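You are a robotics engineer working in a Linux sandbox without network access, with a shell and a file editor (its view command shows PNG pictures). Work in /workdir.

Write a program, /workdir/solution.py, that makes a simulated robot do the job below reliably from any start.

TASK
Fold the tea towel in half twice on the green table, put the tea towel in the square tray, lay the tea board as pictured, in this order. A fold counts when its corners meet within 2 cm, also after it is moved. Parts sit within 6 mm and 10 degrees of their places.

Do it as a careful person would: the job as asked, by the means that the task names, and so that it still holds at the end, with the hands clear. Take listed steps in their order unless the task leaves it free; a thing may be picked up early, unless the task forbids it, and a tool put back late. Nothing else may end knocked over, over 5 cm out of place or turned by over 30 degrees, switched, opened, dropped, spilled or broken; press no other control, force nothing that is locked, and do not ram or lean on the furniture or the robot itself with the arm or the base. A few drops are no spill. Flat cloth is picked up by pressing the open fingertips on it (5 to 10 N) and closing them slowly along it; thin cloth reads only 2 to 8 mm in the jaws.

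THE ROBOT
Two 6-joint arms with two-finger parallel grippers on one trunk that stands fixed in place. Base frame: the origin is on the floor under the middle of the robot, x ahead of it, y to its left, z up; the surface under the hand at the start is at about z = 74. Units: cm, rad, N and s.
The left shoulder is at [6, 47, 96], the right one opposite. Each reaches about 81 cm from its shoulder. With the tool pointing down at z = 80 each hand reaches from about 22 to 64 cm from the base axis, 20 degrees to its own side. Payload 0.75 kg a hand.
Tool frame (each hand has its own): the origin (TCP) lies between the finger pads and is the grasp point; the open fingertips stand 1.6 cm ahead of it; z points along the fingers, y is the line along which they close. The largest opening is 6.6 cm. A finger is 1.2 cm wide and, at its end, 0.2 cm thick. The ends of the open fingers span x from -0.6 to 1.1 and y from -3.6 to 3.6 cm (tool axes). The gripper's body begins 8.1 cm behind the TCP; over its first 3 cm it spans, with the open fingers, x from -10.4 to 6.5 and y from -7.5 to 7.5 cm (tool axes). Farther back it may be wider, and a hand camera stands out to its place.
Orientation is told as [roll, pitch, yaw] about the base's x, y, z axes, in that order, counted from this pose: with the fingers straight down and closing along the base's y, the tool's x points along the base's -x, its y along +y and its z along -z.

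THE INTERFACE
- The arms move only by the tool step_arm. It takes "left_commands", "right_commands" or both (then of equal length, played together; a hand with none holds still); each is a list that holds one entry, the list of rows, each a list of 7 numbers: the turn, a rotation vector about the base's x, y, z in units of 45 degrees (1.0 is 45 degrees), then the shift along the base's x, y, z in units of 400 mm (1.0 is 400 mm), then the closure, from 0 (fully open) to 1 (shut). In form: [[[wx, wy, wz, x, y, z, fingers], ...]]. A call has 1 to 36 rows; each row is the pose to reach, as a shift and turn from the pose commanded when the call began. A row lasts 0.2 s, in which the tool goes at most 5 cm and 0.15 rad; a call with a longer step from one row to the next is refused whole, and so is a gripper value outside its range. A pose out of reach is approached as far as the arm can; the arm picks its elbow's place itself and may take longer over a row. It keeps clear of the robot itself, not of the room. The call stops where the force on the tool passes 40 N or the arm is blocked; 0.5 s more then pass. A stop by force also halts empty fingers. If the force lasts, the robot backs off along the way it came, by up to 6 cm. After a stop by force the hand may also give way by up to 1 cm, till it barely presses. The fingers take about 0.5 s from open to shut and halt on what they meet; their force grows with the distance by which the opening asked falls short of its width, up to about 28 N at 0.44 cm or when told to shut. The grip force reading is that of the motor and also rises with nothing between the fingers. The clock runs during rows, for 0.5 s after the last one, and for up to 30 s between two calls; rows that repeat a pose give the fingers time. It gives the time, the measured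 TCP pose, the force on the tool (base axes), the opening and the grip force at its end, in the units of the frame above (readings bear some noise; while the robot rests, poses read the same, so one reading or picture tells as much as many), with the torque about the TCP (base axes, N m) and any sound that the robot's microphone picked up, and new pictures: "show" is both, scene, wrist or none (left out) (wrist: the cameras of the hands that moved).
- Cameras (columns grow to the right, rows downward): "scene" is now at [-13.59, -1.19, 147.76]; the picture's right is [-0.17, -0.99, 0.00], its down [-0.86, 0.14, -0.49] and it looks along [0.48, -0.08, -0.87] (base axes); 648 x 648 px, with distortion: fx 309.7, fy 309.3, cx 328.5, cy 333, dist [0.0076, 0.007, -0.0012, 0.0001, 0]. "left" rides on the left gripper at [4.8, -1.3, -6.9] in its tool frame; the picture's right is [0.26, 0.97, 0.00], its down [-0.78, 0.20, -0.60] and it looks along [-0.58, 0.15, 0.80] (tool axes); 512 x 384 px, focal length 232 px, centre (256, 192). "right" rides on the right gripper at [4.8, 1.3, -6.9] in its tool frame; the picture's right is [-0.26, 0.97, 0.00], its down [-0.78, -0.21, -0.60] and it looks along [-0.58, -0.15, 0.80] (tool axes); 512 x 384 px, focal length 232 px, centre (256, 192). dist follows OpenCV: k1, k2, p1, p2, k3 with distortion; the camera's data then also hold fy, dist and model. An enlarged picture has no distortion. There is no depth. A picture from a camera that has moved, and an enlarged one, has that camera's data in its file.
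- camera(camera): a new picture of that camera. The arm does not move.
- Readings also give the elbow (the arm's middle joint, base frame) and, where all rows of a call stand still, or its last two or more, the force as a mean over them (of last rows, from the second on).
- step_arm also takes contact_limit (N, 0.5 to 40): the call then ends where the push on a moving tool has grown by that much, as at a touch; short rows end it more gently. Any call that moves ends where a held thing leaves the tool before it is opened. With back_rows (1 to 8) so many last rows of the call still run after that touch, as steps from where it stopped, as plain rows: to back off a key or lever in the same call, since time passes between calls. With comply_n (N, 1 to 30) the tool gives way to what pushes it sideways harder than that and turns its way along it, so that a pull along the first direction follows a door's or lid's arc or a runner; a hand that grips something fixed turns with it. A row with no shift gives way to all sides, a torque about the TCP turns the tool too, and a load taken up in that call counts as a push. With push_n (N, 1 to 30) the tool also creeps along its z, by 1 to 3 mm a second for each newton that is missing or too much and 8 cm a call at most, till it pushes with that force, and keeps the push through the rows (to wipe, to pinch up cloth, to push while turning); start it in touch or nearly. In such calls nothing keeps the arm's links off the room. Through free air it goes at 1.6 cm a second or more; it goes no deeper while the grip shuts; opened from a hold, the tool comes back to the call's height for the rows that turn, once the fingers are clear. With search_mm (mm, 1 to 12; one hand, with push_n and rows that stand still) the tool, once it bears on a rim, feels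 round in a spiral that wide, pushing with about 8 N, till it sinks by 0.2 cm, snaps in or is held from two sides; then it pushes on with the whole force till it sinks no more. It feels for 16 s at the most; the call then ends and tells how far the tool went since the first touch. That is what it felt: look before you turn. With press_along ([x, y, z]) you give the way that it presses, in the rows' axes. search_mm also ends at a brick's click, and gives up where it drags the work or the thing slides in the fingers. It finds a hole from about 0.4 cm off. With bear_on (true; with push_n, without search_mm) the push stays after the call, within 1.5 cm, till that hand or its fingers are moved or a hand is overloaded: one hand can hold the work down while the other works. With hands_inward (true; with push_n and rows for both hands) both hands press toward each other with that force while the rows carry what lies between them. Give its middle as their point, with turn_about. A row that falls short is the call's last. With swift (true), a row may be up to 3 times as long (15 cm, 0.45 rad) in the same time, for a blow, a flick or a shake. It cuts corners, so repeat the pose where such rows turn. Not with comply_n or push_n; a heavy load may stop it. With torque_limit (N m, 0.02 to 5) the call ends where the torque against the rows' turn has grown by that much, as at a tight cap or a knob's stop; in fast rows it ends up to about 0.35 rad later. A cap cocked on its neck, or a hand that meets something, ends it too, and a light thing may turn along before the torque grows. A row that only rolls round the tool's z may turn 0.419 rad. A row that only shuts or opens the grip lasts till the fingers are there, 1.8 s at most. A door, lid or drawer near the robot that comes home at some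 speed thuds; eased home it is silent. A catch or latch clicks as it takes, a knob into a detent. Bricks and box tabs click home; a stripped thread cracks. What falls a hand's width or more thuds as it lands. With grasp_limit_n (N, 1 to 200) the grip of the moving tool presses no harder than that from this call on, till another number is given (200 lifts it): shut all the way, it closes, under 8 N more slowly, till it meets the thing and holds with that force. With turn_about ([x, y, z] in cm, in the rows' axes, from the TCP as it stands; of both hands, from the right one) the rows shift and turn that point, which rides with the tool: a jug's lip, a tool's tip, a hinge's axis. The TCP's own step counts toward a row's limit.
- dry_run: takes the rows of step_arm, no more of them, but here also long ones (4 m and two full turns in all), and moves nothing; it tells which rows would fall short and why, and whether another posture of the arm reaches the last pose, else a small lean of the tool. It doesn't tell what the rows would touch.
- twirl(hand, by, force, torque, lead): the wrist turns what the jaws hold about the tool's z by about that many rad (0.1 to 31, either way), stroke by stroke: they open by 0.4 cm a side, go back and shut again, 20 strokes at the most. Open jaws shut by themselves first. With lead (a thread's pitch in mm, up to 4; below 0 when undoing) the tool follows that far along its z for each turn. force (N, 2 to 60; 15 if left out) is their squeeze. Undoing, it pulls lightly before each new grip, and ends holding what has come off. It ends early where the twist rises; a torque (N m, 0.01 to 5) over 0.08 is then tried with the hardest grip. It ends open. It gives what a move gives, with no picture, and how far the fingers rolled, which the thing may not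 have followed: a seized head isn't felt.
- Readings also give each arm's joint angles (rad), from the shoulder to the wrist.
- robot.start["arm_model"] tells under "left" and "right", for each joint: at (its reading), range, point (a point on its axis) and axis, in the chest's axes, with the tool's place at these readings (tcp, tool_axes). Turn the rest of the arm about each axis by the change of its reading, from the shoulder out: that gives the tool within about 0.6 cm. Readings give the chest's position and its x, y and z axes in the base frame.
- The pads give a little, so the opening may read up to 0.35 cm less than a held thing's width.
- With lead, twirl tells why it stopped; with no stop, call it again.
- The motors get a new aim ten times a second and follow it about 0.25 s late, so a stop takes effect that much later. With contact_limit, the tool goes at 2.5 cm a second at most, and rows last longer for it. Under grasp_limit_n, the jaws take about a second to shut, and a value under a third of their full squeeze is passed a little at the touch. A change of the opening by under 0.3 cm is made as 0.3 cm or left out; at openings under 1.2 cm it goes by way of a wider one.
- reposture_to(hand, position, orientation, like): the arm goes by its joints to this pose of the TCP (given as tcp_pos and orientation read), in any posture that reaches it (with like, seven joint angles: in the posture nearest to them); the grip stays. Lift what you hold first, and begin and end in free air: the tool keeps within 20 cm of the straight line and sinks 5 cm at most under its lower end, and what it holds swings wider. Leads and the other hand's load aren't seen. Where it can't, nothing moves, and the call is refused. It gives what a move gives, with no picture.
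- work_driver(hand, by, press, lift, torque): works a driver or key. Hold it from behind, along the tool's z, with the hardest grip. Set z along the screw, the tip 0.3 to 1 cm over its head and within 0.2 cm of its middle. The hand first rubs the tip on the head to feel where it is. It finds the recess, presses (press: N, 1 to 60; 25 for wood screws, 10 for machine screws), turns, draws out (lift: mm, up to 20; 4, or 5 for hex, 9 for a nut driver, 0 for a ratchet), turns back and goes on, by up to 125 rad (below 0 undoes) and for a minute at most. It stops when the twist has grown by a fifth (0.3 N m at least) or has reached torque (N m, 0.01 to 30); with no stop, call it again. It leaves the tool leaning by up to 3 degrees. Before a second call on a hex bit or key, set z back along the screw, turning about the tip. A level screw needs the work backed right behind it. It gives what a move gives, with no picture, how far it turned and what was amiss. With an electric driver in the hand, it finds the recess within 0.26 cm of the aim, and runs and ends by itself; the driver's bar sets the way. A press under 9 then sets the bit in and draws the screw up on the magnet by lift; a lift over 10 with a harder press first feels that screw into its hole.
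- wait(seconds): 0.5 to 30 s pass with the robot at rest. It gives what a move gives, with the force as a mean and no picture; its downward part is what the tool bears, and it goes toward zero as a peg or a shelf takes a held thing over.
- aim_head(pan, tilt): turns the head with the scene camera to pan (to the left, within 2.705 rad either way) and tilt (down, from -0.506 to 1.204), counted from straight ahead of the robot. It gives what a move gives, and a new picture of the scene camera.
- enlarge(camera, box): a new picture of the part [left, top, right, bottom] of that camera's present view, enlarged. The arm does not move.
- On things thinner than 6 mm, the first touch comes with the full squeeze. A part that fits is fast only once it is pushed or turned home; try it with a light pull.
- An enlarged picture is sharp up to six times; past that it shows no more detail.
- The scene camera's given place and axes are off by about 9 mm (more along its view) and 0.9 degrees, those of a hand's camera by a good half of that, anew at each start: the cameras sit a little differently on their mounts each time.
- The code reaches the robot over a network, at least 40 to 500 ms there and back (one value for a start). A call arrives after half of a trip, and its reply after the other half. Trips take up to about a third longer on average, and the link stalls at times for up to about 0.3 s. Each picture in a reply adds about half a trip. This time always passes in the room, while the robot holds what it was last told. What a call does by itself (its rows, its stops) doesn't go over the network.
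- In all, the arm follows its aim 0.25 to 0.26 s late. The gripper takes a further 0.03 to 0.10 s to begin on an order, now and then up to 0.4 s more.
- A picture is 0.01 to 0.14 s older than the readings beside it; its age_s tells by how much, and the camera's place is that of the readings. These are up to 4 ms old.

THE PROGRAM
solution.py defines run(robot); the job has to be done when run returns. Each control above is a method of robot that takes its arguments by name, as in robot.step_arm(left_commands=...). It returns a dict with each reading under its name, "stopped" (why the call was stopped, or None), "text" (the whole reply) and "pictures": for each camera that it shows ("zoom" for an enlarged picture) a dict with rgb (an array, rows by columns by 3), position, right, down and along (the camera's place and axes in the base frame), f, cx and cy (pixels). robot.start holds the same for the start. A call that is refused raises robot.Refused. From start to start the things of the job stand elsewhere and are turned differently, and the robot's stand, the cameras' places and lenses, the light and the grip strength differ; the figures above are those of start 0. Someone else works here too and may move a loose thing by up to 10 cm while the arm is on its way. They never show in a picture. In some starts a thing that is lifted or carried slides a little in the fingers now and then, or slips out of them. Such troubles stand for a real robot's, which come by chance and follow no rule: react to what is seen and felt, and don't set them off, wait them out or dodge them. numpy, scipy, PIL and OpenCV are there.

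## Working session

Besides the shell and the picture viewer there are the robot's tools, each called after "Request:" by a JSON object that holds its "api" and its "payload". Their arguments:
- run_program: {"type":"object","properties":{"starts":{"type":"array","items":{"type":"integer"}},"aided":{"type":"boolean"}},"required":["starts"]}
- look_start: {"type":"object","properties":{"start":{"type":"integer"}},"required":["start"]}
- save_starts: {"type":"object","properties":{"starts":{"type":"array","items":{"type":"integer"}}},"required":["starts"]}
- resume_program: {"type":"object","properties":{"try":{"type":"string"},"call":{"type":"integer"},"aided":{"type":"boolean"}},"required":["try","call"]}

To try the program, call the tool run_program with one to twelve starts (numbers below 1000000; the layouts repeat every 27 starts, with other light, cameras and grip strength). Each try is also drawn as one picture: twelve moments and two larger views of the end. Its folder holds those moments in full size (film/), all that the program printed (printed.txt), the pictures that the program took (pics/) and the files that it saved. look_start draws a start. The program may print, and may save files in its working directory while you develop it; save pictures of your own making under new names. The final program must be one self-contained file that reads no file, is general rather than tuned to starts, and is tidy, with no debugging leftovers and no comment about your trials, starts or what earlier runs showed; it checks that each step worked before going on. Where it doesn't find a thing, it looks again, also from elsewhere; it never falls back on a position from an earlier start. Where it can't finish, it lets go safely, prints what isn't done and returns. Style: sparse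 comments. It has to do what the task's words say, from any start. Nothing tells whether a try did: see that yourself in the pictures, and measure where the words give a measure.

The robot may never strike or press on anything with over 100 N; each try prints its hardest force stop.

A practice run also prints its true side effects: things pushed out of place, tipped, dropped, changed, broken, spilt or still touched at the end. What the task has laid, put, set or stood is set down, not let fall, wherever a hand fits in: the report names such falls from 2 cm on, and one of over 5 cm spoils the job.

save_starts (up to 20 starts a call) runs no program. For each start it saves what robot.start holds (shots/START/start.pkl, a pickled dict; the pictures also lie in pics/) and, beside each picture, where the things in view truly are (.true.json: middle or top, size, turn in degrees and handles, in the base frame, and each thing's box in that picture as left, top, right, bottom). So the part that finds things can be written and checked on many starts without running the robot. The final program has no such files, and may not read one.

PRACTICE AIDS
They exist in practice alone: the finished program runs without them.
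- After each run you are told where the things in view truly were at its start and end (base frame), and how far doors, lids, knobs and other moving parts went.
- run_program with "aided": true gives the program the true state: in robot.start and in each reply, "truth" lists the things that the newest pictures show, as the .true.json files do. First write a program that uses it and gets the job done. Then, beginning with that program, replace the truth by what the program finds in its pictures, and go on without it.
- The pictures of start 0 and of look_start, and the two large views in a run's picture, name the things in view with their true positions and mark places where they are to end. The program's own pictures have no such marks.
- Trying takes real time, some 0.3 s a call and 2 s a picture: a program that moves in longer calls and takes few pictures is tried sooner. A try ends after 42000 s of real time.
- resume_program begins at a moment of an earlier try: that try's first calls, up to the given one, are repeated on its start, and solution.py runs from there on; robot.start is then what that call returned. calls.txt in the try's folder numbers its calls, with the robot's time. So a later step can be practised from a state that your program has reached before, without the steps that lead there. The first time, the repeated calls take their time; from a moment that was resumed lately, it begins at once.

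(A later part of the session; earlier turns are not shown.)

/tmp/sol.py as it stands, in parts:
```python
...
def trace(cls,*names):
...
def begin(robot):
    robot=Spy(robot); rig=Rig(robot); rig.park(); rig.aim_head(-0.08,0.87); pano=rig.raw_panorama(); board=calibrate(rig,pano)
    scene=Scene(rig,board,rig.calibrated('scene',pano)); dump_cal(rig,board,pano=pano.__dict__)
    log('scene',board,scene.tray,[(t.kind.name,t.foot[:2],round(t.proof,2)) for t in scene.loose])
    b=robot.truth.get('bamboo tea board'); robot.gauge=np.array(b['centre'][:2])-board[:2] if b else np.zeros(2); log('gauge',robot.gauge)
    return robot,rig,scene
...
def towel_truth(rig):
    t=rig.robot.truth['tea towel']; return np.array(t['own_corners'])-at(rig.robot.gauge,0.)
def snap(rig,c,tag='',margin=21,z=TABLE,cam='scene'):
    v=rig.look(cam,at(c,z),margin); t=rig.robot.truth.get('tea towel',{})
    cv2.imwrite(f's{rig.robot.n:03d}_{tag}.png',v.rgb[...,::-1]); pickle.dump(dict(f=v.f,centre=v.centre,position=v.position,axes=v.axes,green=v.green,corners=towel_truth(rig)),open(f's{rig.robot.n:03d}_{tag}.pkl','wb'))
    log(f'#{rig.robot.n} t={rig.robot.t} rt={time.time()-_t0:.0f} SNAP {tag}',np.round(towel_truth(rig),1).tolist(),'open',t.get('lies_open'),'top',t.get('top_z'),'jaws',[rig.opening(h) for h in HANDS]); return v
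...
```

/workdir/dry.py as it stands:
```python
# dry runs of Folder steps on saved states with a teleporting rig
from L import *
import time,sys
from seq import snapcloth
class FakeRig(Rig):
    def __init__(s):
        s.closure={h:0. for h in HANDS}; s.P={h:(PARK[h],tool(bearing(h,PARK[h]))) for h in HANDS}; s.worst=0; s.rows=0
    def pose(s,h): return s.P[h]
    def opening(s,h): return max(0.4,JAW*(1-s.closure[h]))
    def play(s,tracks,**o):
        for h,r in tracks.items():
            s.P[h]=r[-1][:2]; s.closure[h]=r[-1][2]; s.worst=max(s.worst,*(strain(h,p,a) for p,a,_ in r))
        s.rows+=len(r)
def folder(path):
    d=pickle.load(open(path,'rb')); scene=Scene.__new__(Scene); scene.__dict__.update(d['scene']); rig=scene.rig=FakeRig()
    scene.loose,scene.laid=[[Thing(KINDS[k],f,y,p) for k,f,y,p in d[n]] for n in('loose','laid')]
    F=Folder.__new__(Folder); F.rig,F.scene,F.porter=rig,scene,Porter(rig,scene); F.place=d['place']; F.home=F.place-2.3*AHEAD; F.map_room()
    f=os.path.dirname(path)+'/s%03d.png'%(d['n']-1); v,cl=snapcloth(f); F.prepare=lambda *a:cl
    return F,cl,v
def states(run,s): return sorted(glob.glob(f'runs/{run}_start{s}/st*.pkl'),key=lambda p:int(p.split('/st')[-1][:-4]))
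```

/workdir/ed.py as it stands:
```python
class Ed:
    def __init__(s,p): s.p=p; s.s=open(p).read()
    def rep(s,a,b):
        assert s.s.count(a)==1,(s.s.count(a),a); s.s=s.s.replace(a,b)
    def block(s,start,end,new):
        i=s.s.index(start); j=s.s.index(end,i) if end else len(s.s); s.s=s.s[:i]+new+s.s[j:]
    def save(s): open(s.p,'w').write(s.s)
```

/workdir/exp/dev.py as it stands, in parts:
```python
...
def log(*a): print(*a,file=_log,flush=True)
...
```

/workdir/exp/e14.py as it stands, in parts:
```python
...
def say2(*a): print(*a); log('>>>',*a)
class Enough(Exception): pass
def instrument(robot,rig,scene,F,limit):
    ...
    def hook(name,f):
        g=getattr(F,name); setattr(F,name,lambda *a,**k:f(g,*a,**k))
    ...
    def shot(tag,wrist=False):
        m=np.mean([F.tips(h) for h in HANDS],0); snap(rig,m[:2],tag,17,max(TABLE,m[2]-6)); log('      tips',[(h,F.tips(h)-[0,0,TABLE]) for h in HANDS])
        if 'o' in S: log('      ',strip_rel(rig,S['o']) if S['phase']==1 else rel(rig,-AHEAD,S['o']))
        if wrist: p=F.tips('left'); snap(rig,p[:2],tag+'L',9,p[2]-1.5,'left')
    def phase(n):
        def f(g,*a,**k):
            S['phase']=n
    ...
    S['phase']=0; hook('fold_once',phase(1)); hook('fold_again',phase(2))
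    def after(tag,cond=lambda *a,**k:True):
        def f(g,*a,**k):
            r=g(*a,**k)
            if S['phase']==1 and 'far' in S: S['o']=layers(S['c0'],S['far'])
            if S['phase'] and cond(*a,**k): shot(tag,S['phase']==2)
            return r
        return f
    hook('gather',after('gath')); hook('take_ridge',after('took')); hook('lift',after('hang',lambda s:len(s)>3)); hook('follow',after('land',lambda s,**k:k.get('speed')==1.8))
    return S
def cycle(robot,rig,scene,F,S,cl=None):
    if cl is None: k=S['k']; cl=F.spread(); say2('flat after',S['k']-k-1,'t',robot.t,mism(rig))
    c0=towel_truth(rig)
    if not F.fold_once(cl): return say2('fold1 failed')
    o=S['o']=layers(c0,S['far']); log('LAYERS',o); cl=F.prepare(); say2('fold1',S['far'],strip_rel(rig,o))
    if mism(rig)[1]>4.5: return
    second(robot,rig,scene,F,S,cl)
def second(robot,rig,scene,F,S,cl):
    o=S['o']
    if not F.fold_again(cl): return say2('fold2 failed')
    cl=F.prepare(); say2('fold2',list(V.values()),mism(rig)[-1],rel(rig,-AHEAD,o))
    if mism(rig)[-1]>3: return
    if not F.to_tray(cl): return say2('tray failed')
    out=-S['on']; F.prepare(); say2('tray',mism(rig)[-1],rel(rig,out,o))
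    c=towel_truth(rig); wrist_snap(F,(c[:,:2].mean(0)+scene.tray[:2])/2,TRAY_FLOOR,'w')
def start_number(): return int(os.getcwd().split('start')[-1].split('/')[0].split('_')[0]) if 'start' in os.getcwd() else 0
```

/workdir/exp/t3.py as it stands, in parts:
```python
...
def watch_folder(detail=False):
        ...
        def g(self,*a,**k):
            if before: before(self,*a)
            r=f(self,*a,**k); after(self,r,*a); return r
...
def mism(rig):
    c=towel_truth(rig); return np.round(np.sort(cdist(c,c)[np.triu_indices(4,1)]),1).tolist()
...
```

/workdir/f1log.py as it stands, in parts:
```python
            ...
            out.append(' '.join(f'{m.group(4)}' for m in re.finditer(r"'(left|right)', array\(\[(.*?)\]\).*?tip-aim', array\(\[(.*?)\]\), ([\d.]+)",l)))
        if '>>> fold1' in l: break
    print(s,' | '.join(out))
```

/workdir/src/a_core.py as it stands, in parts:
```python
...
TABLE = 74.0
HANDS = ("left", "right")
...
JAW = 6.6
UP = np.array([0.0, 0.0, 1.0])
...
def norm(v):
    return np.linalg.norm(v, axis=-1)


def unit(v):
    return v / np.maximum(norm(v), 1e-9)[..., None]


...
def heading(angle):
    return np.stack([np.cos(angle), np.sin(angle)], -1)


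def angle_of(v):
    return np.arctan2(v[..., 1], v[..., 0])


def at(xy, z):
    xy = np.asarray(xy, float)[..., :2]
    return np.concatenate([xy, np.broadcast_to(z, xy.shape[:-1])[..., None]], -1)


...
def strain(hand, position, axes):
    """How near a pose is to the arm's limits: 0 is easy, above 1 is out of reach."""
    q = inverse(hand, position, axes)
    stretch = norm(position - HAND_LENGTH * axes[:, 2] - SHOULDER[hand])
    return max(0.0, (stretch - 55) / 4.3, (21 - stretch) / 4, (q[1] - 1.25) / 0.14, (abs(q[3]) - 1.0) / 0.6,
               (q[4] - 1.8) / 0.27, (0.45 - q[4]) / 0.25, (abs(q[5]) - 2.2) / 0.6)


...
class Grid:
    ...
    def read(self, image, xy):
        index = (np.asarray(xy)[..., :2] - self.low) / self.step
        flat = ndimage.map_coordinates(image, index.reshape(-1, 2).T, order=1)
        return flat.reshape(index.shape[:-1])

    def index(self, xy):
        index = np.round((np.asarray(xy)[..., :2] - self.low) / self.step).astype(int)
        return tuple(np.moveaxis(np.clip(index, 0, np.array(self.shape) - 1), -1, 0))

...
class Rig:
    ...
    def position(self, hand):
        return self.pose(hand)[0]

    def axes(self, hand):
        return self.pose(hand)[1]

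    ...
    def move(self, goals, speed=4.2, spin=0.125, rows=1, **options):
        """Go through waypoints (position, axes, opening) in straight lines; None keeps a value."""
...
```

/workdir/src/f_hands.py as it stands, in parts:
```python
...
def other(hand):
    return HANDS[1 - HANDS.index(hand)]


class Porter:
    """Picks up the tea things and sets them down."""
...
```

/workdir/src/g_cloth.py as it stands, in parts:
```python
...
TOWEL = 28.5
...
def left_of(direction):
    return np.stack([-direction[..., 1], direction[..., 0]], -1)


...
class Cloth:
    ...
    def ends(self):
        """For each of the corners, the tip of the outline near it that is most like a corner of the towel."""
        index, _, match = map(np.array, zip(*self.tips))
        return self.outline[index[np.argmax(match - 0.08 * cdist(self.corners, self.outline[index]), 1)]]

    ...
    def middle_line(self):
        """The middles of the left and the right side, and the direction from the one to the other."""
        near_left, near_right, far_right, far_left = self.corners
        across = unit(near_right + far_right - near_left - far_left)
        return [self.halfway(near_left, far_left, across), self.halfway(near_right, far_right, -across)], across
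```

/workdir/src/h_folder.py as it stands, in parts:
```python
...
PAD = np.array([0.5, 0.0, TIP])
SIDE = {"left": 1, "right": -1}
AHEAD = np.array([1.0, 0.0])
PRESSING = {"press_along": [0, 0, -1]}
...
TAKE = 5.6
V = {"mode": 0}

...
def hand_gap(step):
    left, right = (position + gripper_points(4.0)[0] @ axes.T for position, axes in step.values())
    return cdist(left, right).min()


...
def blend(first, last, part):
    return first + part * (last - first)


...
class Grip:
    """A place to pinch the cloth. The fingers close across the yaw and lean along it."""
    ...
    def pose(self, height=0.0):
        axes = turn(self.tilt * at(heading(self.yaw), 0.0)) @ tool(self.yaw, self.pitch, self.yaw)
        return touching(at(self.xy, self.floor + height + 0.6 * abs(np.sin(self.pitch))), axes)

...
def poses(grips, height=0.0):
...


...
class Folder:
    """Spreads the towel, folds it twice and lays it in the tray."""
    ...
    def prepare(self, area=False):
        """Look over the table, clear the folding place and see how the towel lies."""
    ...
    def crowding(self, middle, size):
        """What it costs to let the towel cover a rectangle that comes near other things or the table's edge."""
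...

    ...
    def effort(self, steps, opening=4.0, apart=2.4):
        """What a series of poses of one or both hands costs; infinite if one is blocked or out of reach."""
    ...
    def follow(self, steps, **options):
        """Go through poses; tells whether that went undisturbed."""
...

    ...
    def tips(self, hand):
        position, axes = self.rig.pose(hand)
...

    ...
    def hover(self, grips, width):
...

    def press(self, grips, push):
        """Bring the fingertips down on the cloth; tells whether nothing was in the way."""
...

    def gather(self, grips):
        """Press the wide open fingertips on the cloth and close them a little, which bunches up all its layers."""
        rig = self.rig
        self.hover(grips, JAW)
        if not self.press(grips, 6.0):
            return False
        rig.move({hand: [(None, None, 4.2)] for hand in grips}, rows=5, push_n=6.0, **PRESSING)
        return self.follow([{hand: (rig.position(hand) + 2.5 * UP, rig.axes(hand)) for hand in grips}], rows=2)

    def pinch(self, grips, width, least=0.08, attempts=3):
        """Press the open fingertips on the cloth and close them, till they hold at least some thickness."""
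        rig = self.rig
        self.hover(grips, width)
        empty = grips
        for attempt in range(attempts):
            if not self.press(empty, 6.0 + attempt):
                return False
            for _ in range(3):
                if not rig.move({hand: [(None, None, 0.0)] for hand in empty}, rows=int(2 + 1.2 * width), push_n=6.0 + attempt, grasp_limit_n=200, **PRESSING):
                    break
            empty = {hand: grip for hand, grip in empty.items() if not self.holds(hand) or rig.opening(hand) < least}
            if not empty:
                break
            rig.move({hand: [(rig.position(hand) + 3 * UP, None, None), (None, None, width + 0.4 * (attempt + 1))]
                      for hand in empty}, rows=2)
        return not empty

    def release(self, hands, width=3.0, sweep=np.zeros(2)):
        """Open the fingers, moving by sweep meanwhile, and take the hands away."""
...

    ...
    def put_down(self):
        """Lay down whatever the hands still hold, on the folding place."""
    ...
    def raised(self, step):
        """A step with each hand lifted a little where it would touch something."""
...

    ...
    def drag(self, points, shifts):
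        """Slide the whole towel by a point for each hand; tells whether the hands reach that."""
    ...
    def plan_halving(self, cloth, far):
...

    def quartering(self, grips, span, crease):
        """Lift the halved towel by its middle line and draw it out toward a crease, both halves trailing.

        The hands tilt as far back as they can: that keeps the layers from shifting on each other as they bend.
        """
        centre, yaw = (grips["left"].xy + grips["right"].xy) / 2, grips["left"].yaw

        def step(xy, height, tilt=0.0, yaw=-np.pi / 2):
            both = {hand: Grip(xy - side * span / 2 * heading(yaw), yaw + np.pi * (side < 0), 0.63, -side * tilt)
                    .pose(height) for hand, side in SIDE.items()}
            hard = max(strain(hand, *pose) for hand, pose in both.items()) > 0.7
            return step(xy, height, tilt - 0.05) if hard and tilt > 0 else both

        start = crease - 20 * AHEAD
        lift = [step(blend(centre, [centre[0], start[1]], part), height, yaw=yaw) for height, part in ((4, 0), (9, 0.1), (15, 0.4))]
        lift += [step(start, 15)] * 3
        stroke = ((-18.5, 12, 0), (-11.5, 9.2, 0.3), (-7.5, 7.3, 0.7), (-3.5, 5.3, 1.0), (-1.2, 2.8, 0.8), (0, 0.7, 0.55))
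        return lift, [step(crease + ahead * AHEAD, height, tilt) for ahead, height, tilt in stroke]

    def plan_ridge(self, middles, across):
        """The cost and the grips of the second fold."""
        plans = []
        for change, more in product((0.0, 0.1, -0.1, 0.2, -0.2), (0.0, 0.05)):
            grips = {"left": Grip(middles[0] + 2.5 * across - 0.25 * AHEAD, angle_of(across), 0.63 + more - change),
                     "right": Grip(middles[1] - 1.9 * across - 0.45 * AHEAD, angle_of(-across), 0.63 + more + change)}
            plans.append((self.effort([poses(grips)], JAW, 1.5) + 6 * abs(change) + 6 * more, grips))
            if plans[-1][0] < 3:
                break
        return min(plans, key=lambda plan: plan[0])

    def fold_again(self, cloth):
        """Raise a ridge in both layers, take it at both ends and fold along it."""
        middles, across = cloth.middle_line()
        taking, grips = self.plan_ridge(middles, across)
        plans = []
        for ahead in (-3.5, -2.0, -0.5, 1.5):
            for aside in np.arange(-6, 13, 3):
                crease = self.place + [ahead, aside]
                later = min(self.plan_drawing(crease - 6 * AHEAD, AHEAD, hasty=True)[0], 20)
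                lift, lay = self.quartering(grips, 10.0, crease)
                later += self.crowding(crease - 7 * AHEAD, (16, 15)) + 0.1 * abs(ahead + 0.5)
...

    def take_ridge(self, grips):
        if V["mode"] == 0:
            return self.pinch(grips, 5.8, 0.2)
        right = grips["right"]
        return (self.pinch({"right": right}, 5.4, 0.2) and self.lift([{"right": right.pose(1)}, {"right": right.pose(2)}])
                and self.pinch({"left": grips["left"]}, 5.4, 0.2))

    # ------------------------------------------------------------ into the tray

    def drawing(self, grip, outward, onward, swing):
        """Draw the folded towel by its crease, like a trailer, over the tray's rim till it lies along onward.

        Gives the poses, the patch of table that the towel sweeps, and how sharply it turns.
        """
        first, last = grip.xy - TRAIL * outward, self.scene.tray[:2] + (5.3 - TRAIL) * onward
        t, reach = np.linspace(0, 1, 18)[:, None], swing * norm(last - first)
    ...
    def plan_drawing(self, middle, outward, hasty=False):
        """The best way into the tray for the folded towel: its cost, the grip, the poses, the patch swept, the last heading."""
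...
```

View /workdir/pics/a.png

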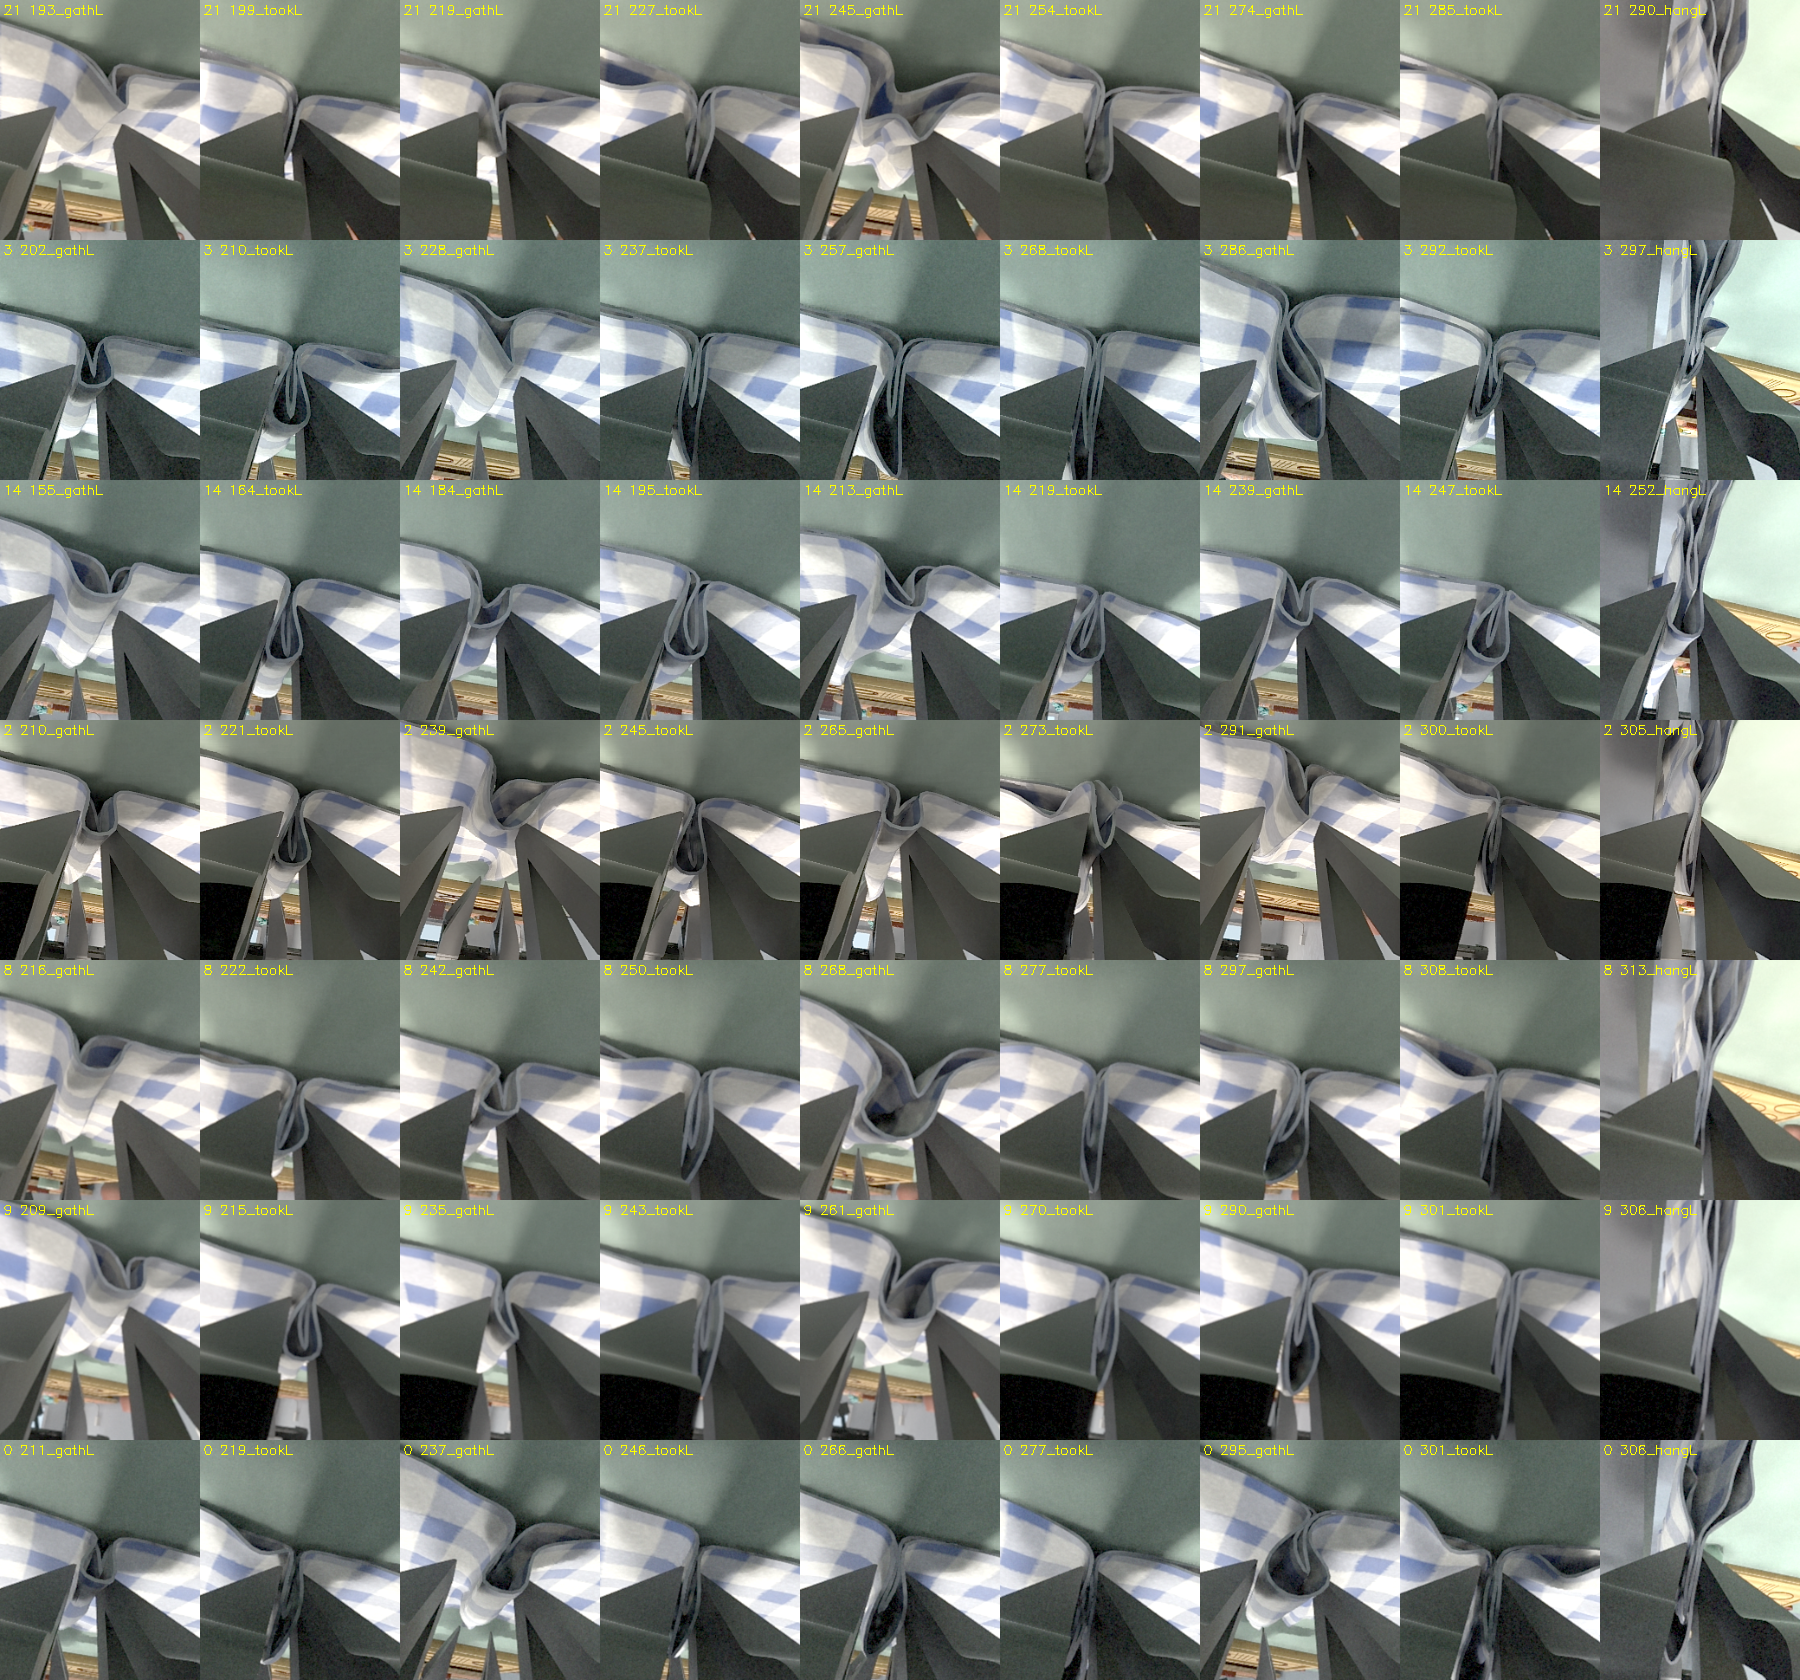

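```bash
cd /workdir
python3 - <<'EOF'
from ed import Ed
e=Ed('/workdir/src/h_folder.py')
e.rep('V = {"mode": 0}','V = {"strokes": ((6.6, 2.6), (6.6, 2.6)), "last": 6.0, "pitch": 0.78, "inset": 1.6, "legs": 7.3, "gentle": 0}')
e.block('    def gather(self','    def pinch(self','''    def press_true(self, grips, push):
        """Press on the cloth, again with a better aim if the fingertips came down beside their places."""
        rig, aims = self.rig, dict(grips)
        for left in (2, 1, 0):
            if not self.press(aims, push):
                return False
            misses = {hand: self.tips(hand)[:2] - grips[hand].xy for hand in aims}
            aims = {hand: replace(aim, xy=aim.xy - 0.8 * misses[hand]) for hand, aim in aims.items()
                    if np.hypot(misses[hand] @ left_of(heading(aim.yaw)), 0.5 * misses[hand] @ heading(aim.yaw)) > 0.22}
            if not aims or not left:
                return True
            self.follow([{hand: (rig.position(hand) + 3 * UP, rig.axes(hand)) for hand in aims}], rows=2)

    def gather(self, grips, width, narrow):
        """Press the open fingertips on the cloth and close them part way; gives the grips on the ridge that this raises."""
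        rig = self.rig
        self.hover(grips, width)
        if not self.press_true(grips, 6.0):
            return None
        before = {hand: self.tips(hand)[:2] for hand in grips}
        rig.move({hand: [(None, None, narrow)] for hand in grips}, rows=int(3 + width - narrow), push_n=6.0, grasp_limit_n=200, **PRESSING)
        return {hand: replace(grip, xy=grip.xy + self.tips(hand)[:2] - before[hand]) for hand, grip in grips.items()}

''')
e.block('    def quartering','    # ------------------------------------------------------------ into the tray','''    def quartering(self, grips, span, crease):
        """Lift the halved towel by its middle line and draw it out toward a crease, both halves trailing.

        The hands tilt as far back as they can: that keeps the layers from shifting on each other as they bend.
        """
        centre, yaw = (grips["left"].xy + grips["right"].xy) / 2, grips["left"].yaw
        pitches = {hand: min(grip.pitch, 0.75) for hand, grip in grips.items()}

        def step(xy, height, tilt=0.0, yaw=-np.pi / 2):
            both = {hand: Grip(xy - side * span / 2 * heading(yaw), yaw + np.pi * (side < 0), pitches[hand], -side * tilt)
                    .pose(height) for hand, side in SIDE.items()}
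            hard = max(strain(hand, *pose) for hand, pose in both.items()) > 0.7
            return step(xy, height, tilt - 0.05) if hard and tilt > 0 else both

        scale, end = V["legs"] / 10.8, crease - (10.8 - V["legs"]) * AHEAD
        start, top = end - 19 * scale * AHEAD, V["legs"] + 3.5
        lift = [poses(grips, 2)] + [step(blend(centre, [centre[0], start[1]], part), share * top, yaw=yaw) for share, part in ((0.6, 0.1), (1, 0.4))]
        lift += [step(start, top)] * 3
        stroke = ((-17.5, 11.6, 0), (-11.5, 9.2, 0.3), (-7.5, 7.3, 0.7), (-3.5, 5.3, 1.0), (-1.2, 2.8, 0.8), (0, 0.7, 0.55))
        return lift, [self.raised(step(end + scale * ahead * AHEAD, scale * height, tilt)) for ahead, height, tilt in stroke]

    def plan_ridge(self, middles, across):
        """The cost and the grips of the second fold."""
        plans = []
        for less, pitch in product((0.0, 0.06, 0.12, 0.2), (0.5, 0.6, 0.7, 0.8)):
            grips = {"left": Grip(middles[0] + V["inset"] * across - 0.3 * AHEAD, angle_of(across), V["pitch"] - less),
                     "right": Grip(middles[1] - 1.9 * across - 0.45 * AHEAD, angle_of(-across), pitch)}
            plans.append((self.effort([poses(grips)], JAW, 1.5) + 20 * less + 3 * (pitch - 0.5), grips))
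            if plans[-1][0] < 3:
                break
        return min(plans, key=lambda plan: plan[0])

    def fold_again(self, cloth):
        """Raise a ridge in both layers, take it at both ends and fold along it."""
        middles, across = cloth.middle_line()
        taking, grips = self.plan_ridge(middles, across)
        plans = []
        for ahead in (-3.5, -2.0, -0.5, 1.5):
            for aside in np.arange(-6, 13, 3):
                crease = self.place + [ahead, aside]
                later = min(self.plan_drawing(crease - 6 * AHEAD, AHEAD, hasty=True)[0], 20)
                lift, lay = self.quartering(grips, norm(grips["left"].xy - grips["right"].xy), crease)
                later += self.crowding(crease - 7 * AHEAD, (16, 15)) + 0.1 * abs(ahead + 0.5)
                plans.append((self.effort(lift + lay, 1.0, 1.0) + later, crease))
        cost, crease = min(plans, key=lambda plan: plan[0])
        grips = taking + cost < np.inf and self.take_ridge(grips)
        if grips:
            lift, lay = self.quartering(grips, (self.tips("right") - self.tips("left"))[:2] @ across + 0.5, crease)
            if self.lift(lift) and self.follow(lay, speed=1.8):
                self.fin = (self.tips("left") + self.tips("right"))[:2] / 2 + (10.8 - V["legs"]) * AHEAD
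                self.release(HANDS, 3.0, 1.3 * AHEAD)
                return True
        self.put_down()
        return False

    def take_ridge(self, grips):
        rig = self.rig
        for width, narrow in V["strokes"]:
            grips = grips and self.gather(grips, width, narrow)
            self.follow([{hand: (rig.position(hand) + 2.5 * UP, rig.axes(hand)) for hand in HANDS}], rows=2)
        grips = grips and self.gather(grips, V["last"], 2.0 if V["gentle"] else 0.0)
        if V["gentle"]:
            rig.move({"right": [(None, None, 0.0)]}, rows=4, push_n=6.0, **PRESSING)
            rig.move({"left": [(None, None, 0.0)]}, rows=8, push_n=1.0, grasp_limit_n=V["gentle"], **PRESSING)
        return grips

    def square_up(self, cloth):
        """Stretch the diagonal that makes the halves come to lie evenly on each other."""
        pair = cloth.ends[[3, 1]]
        outward, slack = unit(pair[0] - pair[1]), TOWEL * np.sqrt(2) - norm(pair[0] - pair[1])
        if norm(pair[0] - pair[1]) > norm(cloth.ends[0] - cloth.ends[2]) + 0.6:
            return False
        both = np.array([outward, -outward])
        return any(self.drag(pair - inset * both, (slack / 2 + 1.0) * both[:, None]) for inset in (3, 5, 7))

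''')
e.save()
e=Ed('/workdir/exp/e14.py')
e.rep("        if wrist: p=F.tips('left'); snap(rig,p[:2],tag+'L',9,p[2]-1.5,'left')","""        if wrist:
            c=towel_truth(rig)[S['o']]; log(f'      abs TU {(c[0,0]+c[3,0])/2:.2f} {c[3,0]-c[0,0]:.1f} AB {(c[1,0]+c[2,0])/2:.2f} {c[2,0]-c[1,0]:.1f}')
            p=F.tips('left'); snap(rig,p[:2],tag+'L',7,p[2]+1.5,'left')""")
e.rep("hook('take_ridge',after('took'));","hook('take_ridge',after('took',lambda *a:V['gentle']));")
e.rep("    return S\n","""    def pressed(g,grips,push):
        r=g(grips,push)
        if S['phase']==2: log('      press',[(h,x.xy,round(x.pitch,2),F.tips(h)-at(x.xy,TABLE)) for h,x in grips.items()])
        return r
    hook('press',pressed)
    return S
""")
e.rep("    c0=towel_truth(rig)\n    if not F.fold_once","    if F.square_up(cl): cl=F.prepare(); log('squared',mism(rig))\n    c0=towel_truth(rig)\n    if not F.fold_once")
e.rep("say2('fold2',list(V.values()),","say2('fold2',V['name'],")
e.save()
EOF
cat > exp/r16.py <<'EOF'
VARS=[dict(name='A',strokes=((6.6,2.6),(6.6,2.6)),last=6.0,pitch=.78,inset=1.6,legs=7.3,gentle=0),
 dict(name='B',strokes=((6.6,2.6),),last=6.4,pitch=.9,inset=1.1,legs=9.0,gentle=0),
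 dict(name='C',strokes=((5.1,2.9),),last=5.4,pitch=.7,inset=2.2,legs=10.8,gentle=4),
 dict(name='D',strokes=((5.1,2.9),),last=4.7,pitch=.85,inset=1.2,legs=10.8,gentle=0)]
STARTS=[14,41,68,95,3,30,57,84,12,39,21,48]
def run(robot):
    robot,rig,scene=begin(robot); watch_folder(); trace(Porter,'set_aside'); trace(Folder,'smooth','comb','swivel','retrieve','rub')
    F=Folder(rig,scene,Porter(rig,scene)); log('zone',F.place); S=instrument(robot,rig,scene,F,250)
    try:
        V.update(VARS[STARTS.index(start_number())%4])
        cycle(robot,rig,scene,F,S)
    except Enough: say2('enough')
    except Trouble as e: say2('trouble',e)
    except Exception: log(traceback.format_exc()); print('crash')
EOF
./build.sh exp/t3.py exp/e14.py exp/r16.py && cat > d5.py <<'EOF'
from dry import *
src=open('exp/r16.py').read(); exec(src[:src.index('def run')])
import re
for s in (14,3,12,21):
    L=open(f'runs/070_start{s}/log.txt').read(); i=L.index('>>> fold1'); st=re.findall(r'STATE (st\d+)',L[:i])
    for var in VARS:
        V.update(var); t=time.time()
        F,cl,v=folder(f'runs/070_start{s}/{st[-2]}.pkl'); c1,g,way=F.plan_halving(cl,'right')
        F,cl,v=folder(f'runs/070_start{s}/{st[-1]}.pkl'); c,g=F.plan_ridge(*cl.middle_line()); ends=[]
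        fo=F.follow; F.follow=lambda st,**k:(k.get('speed')==1.8 and ends.extend(np.round([(p+a@PAD)[2]-TABLE for x in st[-3:] for p,a in x.values()],1)),fo(st,**k))[1]
        print(s,var['name'],round(c1,1),way and way[0],round(c,1),[x.pitch for x in g.values()],round(hand_gap(poses(g)),1),F.fold_again(cl),round(F.rig.worst,2),np.array(ends),round(time.time()-t),flush=True)
EOF
python3 d5.py; grep -v -e STATE -e adjust runs/071_start18/log.txt | tail -8 | cut -c1-250
```

```text
14 A 3.4 [42.9 -2. ] 0.5 [0.78, 0.5] 5.1 True 1.0 [4.  3.9 2.3 2.2 2.4 0.8] 2
14 B 5.0 [42.9 -2. ] 2.1 [0.8400000000000001, 0.5] 6.5 True 1.07 [4.8 4.7 2.7 2.6 2.5 0.9] 2
14 C 3.5 [40.9 -2. ] 0.4 [0.7, 0.5] 3.4 True 0.97 [5.7 5.6 3.2 3.1 2.1 1. ] 2
14 D 3.8 [42.9 -2. ] 1.0 [0.85, 0.5] 6.6 True 1.06 [5.7 5.6 3.2 3.1 3.1 1. ] 2
3 A 2.7 [41.7 -2. ] 0.4 [0.78, 0.5] 5.1 True 0.89 [4.5 3.9 2.8 2.2 0.9 0.8] 2
3 B 4.4 [41.7 -2. ] 2.0 [0.8400000000000001, 0.5] 6.4 True 0.73 [4.8 4.7 2.7 2.6 1.  0.9] 2
3 C 2.9 [41.7 -2. ] 0.4 [0.7, 0.5] 3.3 True 0.36 [5.7 5.6 3.2 3.1 1.1 1. ] 2
3 D 3.2 [41.7 -2. ] 0.9 [0.85, 0.5] 6.5 True 0.77 [5.7 5.6 3.2 3.1 1.1 1. ] 2
12 A 2.7 [41.7 -2.4] 0.4 [0.78, 0.5] 5.0 True 1.15 [4.  3.9 3.3 2.2 2.9 0.8] 2
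12 B 4.3 [41.7 -2.4] 2.0 [0.8400000000000001, 0.5] 6.4 True 1.06 [4.8 4.7 3.7 2.6 3.  0.9] 2
12 C 2.8 [41.7 -2.4] 0.4 [0.7, 0.5] 3.3 True 1.13 [5.7 5.6 3.2 3.1 1.6 1. ] 2
12 D 3.2 [41.7 -2.4] 0.9 [0.85, 0.5] 6.4 True 1.06 [5.7 5.6 3.2 3.1 2.1 1. ] 2
21 A 2.8 [43.7 -3.2] 0.4 [0.78, 0.5] 5.1 True 1.09 [4.  3.9 2.3 2.2 1.4 0.8] 2
21 B 4.6 [43.7 -5.2] 2.9 [0.78, 0.5] 5.6 True 0.95 [4.8 4.7 2.7 2.6 2.5 0.9] 2
21 C 3.0 [41.7 -1.2] 0.4 [0.7, 0.5] 3.3 True 0.85 [5.7 5.6 5.7 3.1 4.6 1. ] 2
21 D 3.5 [43.7 -5.2] 2.4 [0.85, 0.5] 6.5 True 1.03 [5.7 5.6 3.2 3.1 2.1 1. ] 2
#169-169 t=284.0 rt=1068 lies_flat  1.10 -> True
#169-169 t=284.0 rt=1068 lies_flat  1.55 -> True
>>> flat after 6 t 284.0 [27.8, 28.0, 28.0, 28.4, 38.6, 40.7]
   halving right 17.378633437406137 (array([42.5, -6.4]), 'right', 0.15, 0.2)
   halving left inf inf
#169-172 t=289.7 rt=1080 put_down  -> None
#169-172 t=289.7 rt=1080 fold_once  -> False
>>> fold1 failed
```

```bash
cd /workdir; ls; wc -l src/*.py solution.py; cat exp/r16.py
```

```text
L.py
an60.py
body.py
body2.py
body3.py
build.sh
calfit.py
calmod.py
calmod2.py
calplan.py
calrep.py
col.py
cv.py
d1.py
d2.py
d3.py
d4.py
d5.py
data
det.py
dry.py
ed.py
exp
f1log.py
f2abs.py
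f2log.py
fake.py
ff.py
fr.py
fz.py
kin.py
kinfit.py
last.sh
lg.sh
log.txt
mont.py
obs.pkl
off.py
pick.py
pics
plans.py
potp.py
prof.py
r.sh
runs
sc.py
seq.py
sh.py
shots
show_truth.py
sight.pkl
slots
solution.py
src
start0
t.py
tp.py
tp2.py
tv.py
vis.py
wl.py
zones.py
zz.py
   461 src/a_core.py
   195 src/b_board.py
   129 src/c_things.py
   175 src/d_scene.py
   133 src/e_porter.py
   266 src/f_hands.py
   185 src/g_cloth.py
   718 src/h_folder.py
  2502 solution.py
  4764 total
VARS=[dict(name='A',strokes=((6.6,2.6),(6.6,2.6)),last=6.0,pitch=.78,inset=1.6,legs=7.3,gentle=0),
 dict(name='B',strokes=((6.6,2.6),),last=6.4,pitch=.9,inset=1.1,legs=9.0,gentle=0),
 dict(name='C',strokes=((5.1,2.9),),last=5.4,pitch=.7,inset=2.2,legs=10.8,gentle=4),
 dict(name='D',strokes=((5.1,2.9),),last=4.7,pitch=.85,inset=1.2,legs=10.8,gentle=0)]
STARTS=[14,41,68,95,3,30,57,84,12,39,21,48]
def run(robot):
    robot,rig,scene=begin(robot); watch_folder(); trace(Porter,'set_aside'); trace(Folder,'smooth','comb','swivel','retrieve','rub')
    F=Folder(rig,scene,Porter(rig,scene)); log('zone',F.place); S=instrument(robot,rig,scene,F,250)
    try:
        V.update(VARS[STARTS.index(start_number())%4])
        cycle(robot,rig,scene,F,S)
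    except Enough: say2('enough')
    except Trouble as e: say2('trouble',e)
    except Exception: log(traceback.format_exc()); print('crash')
```

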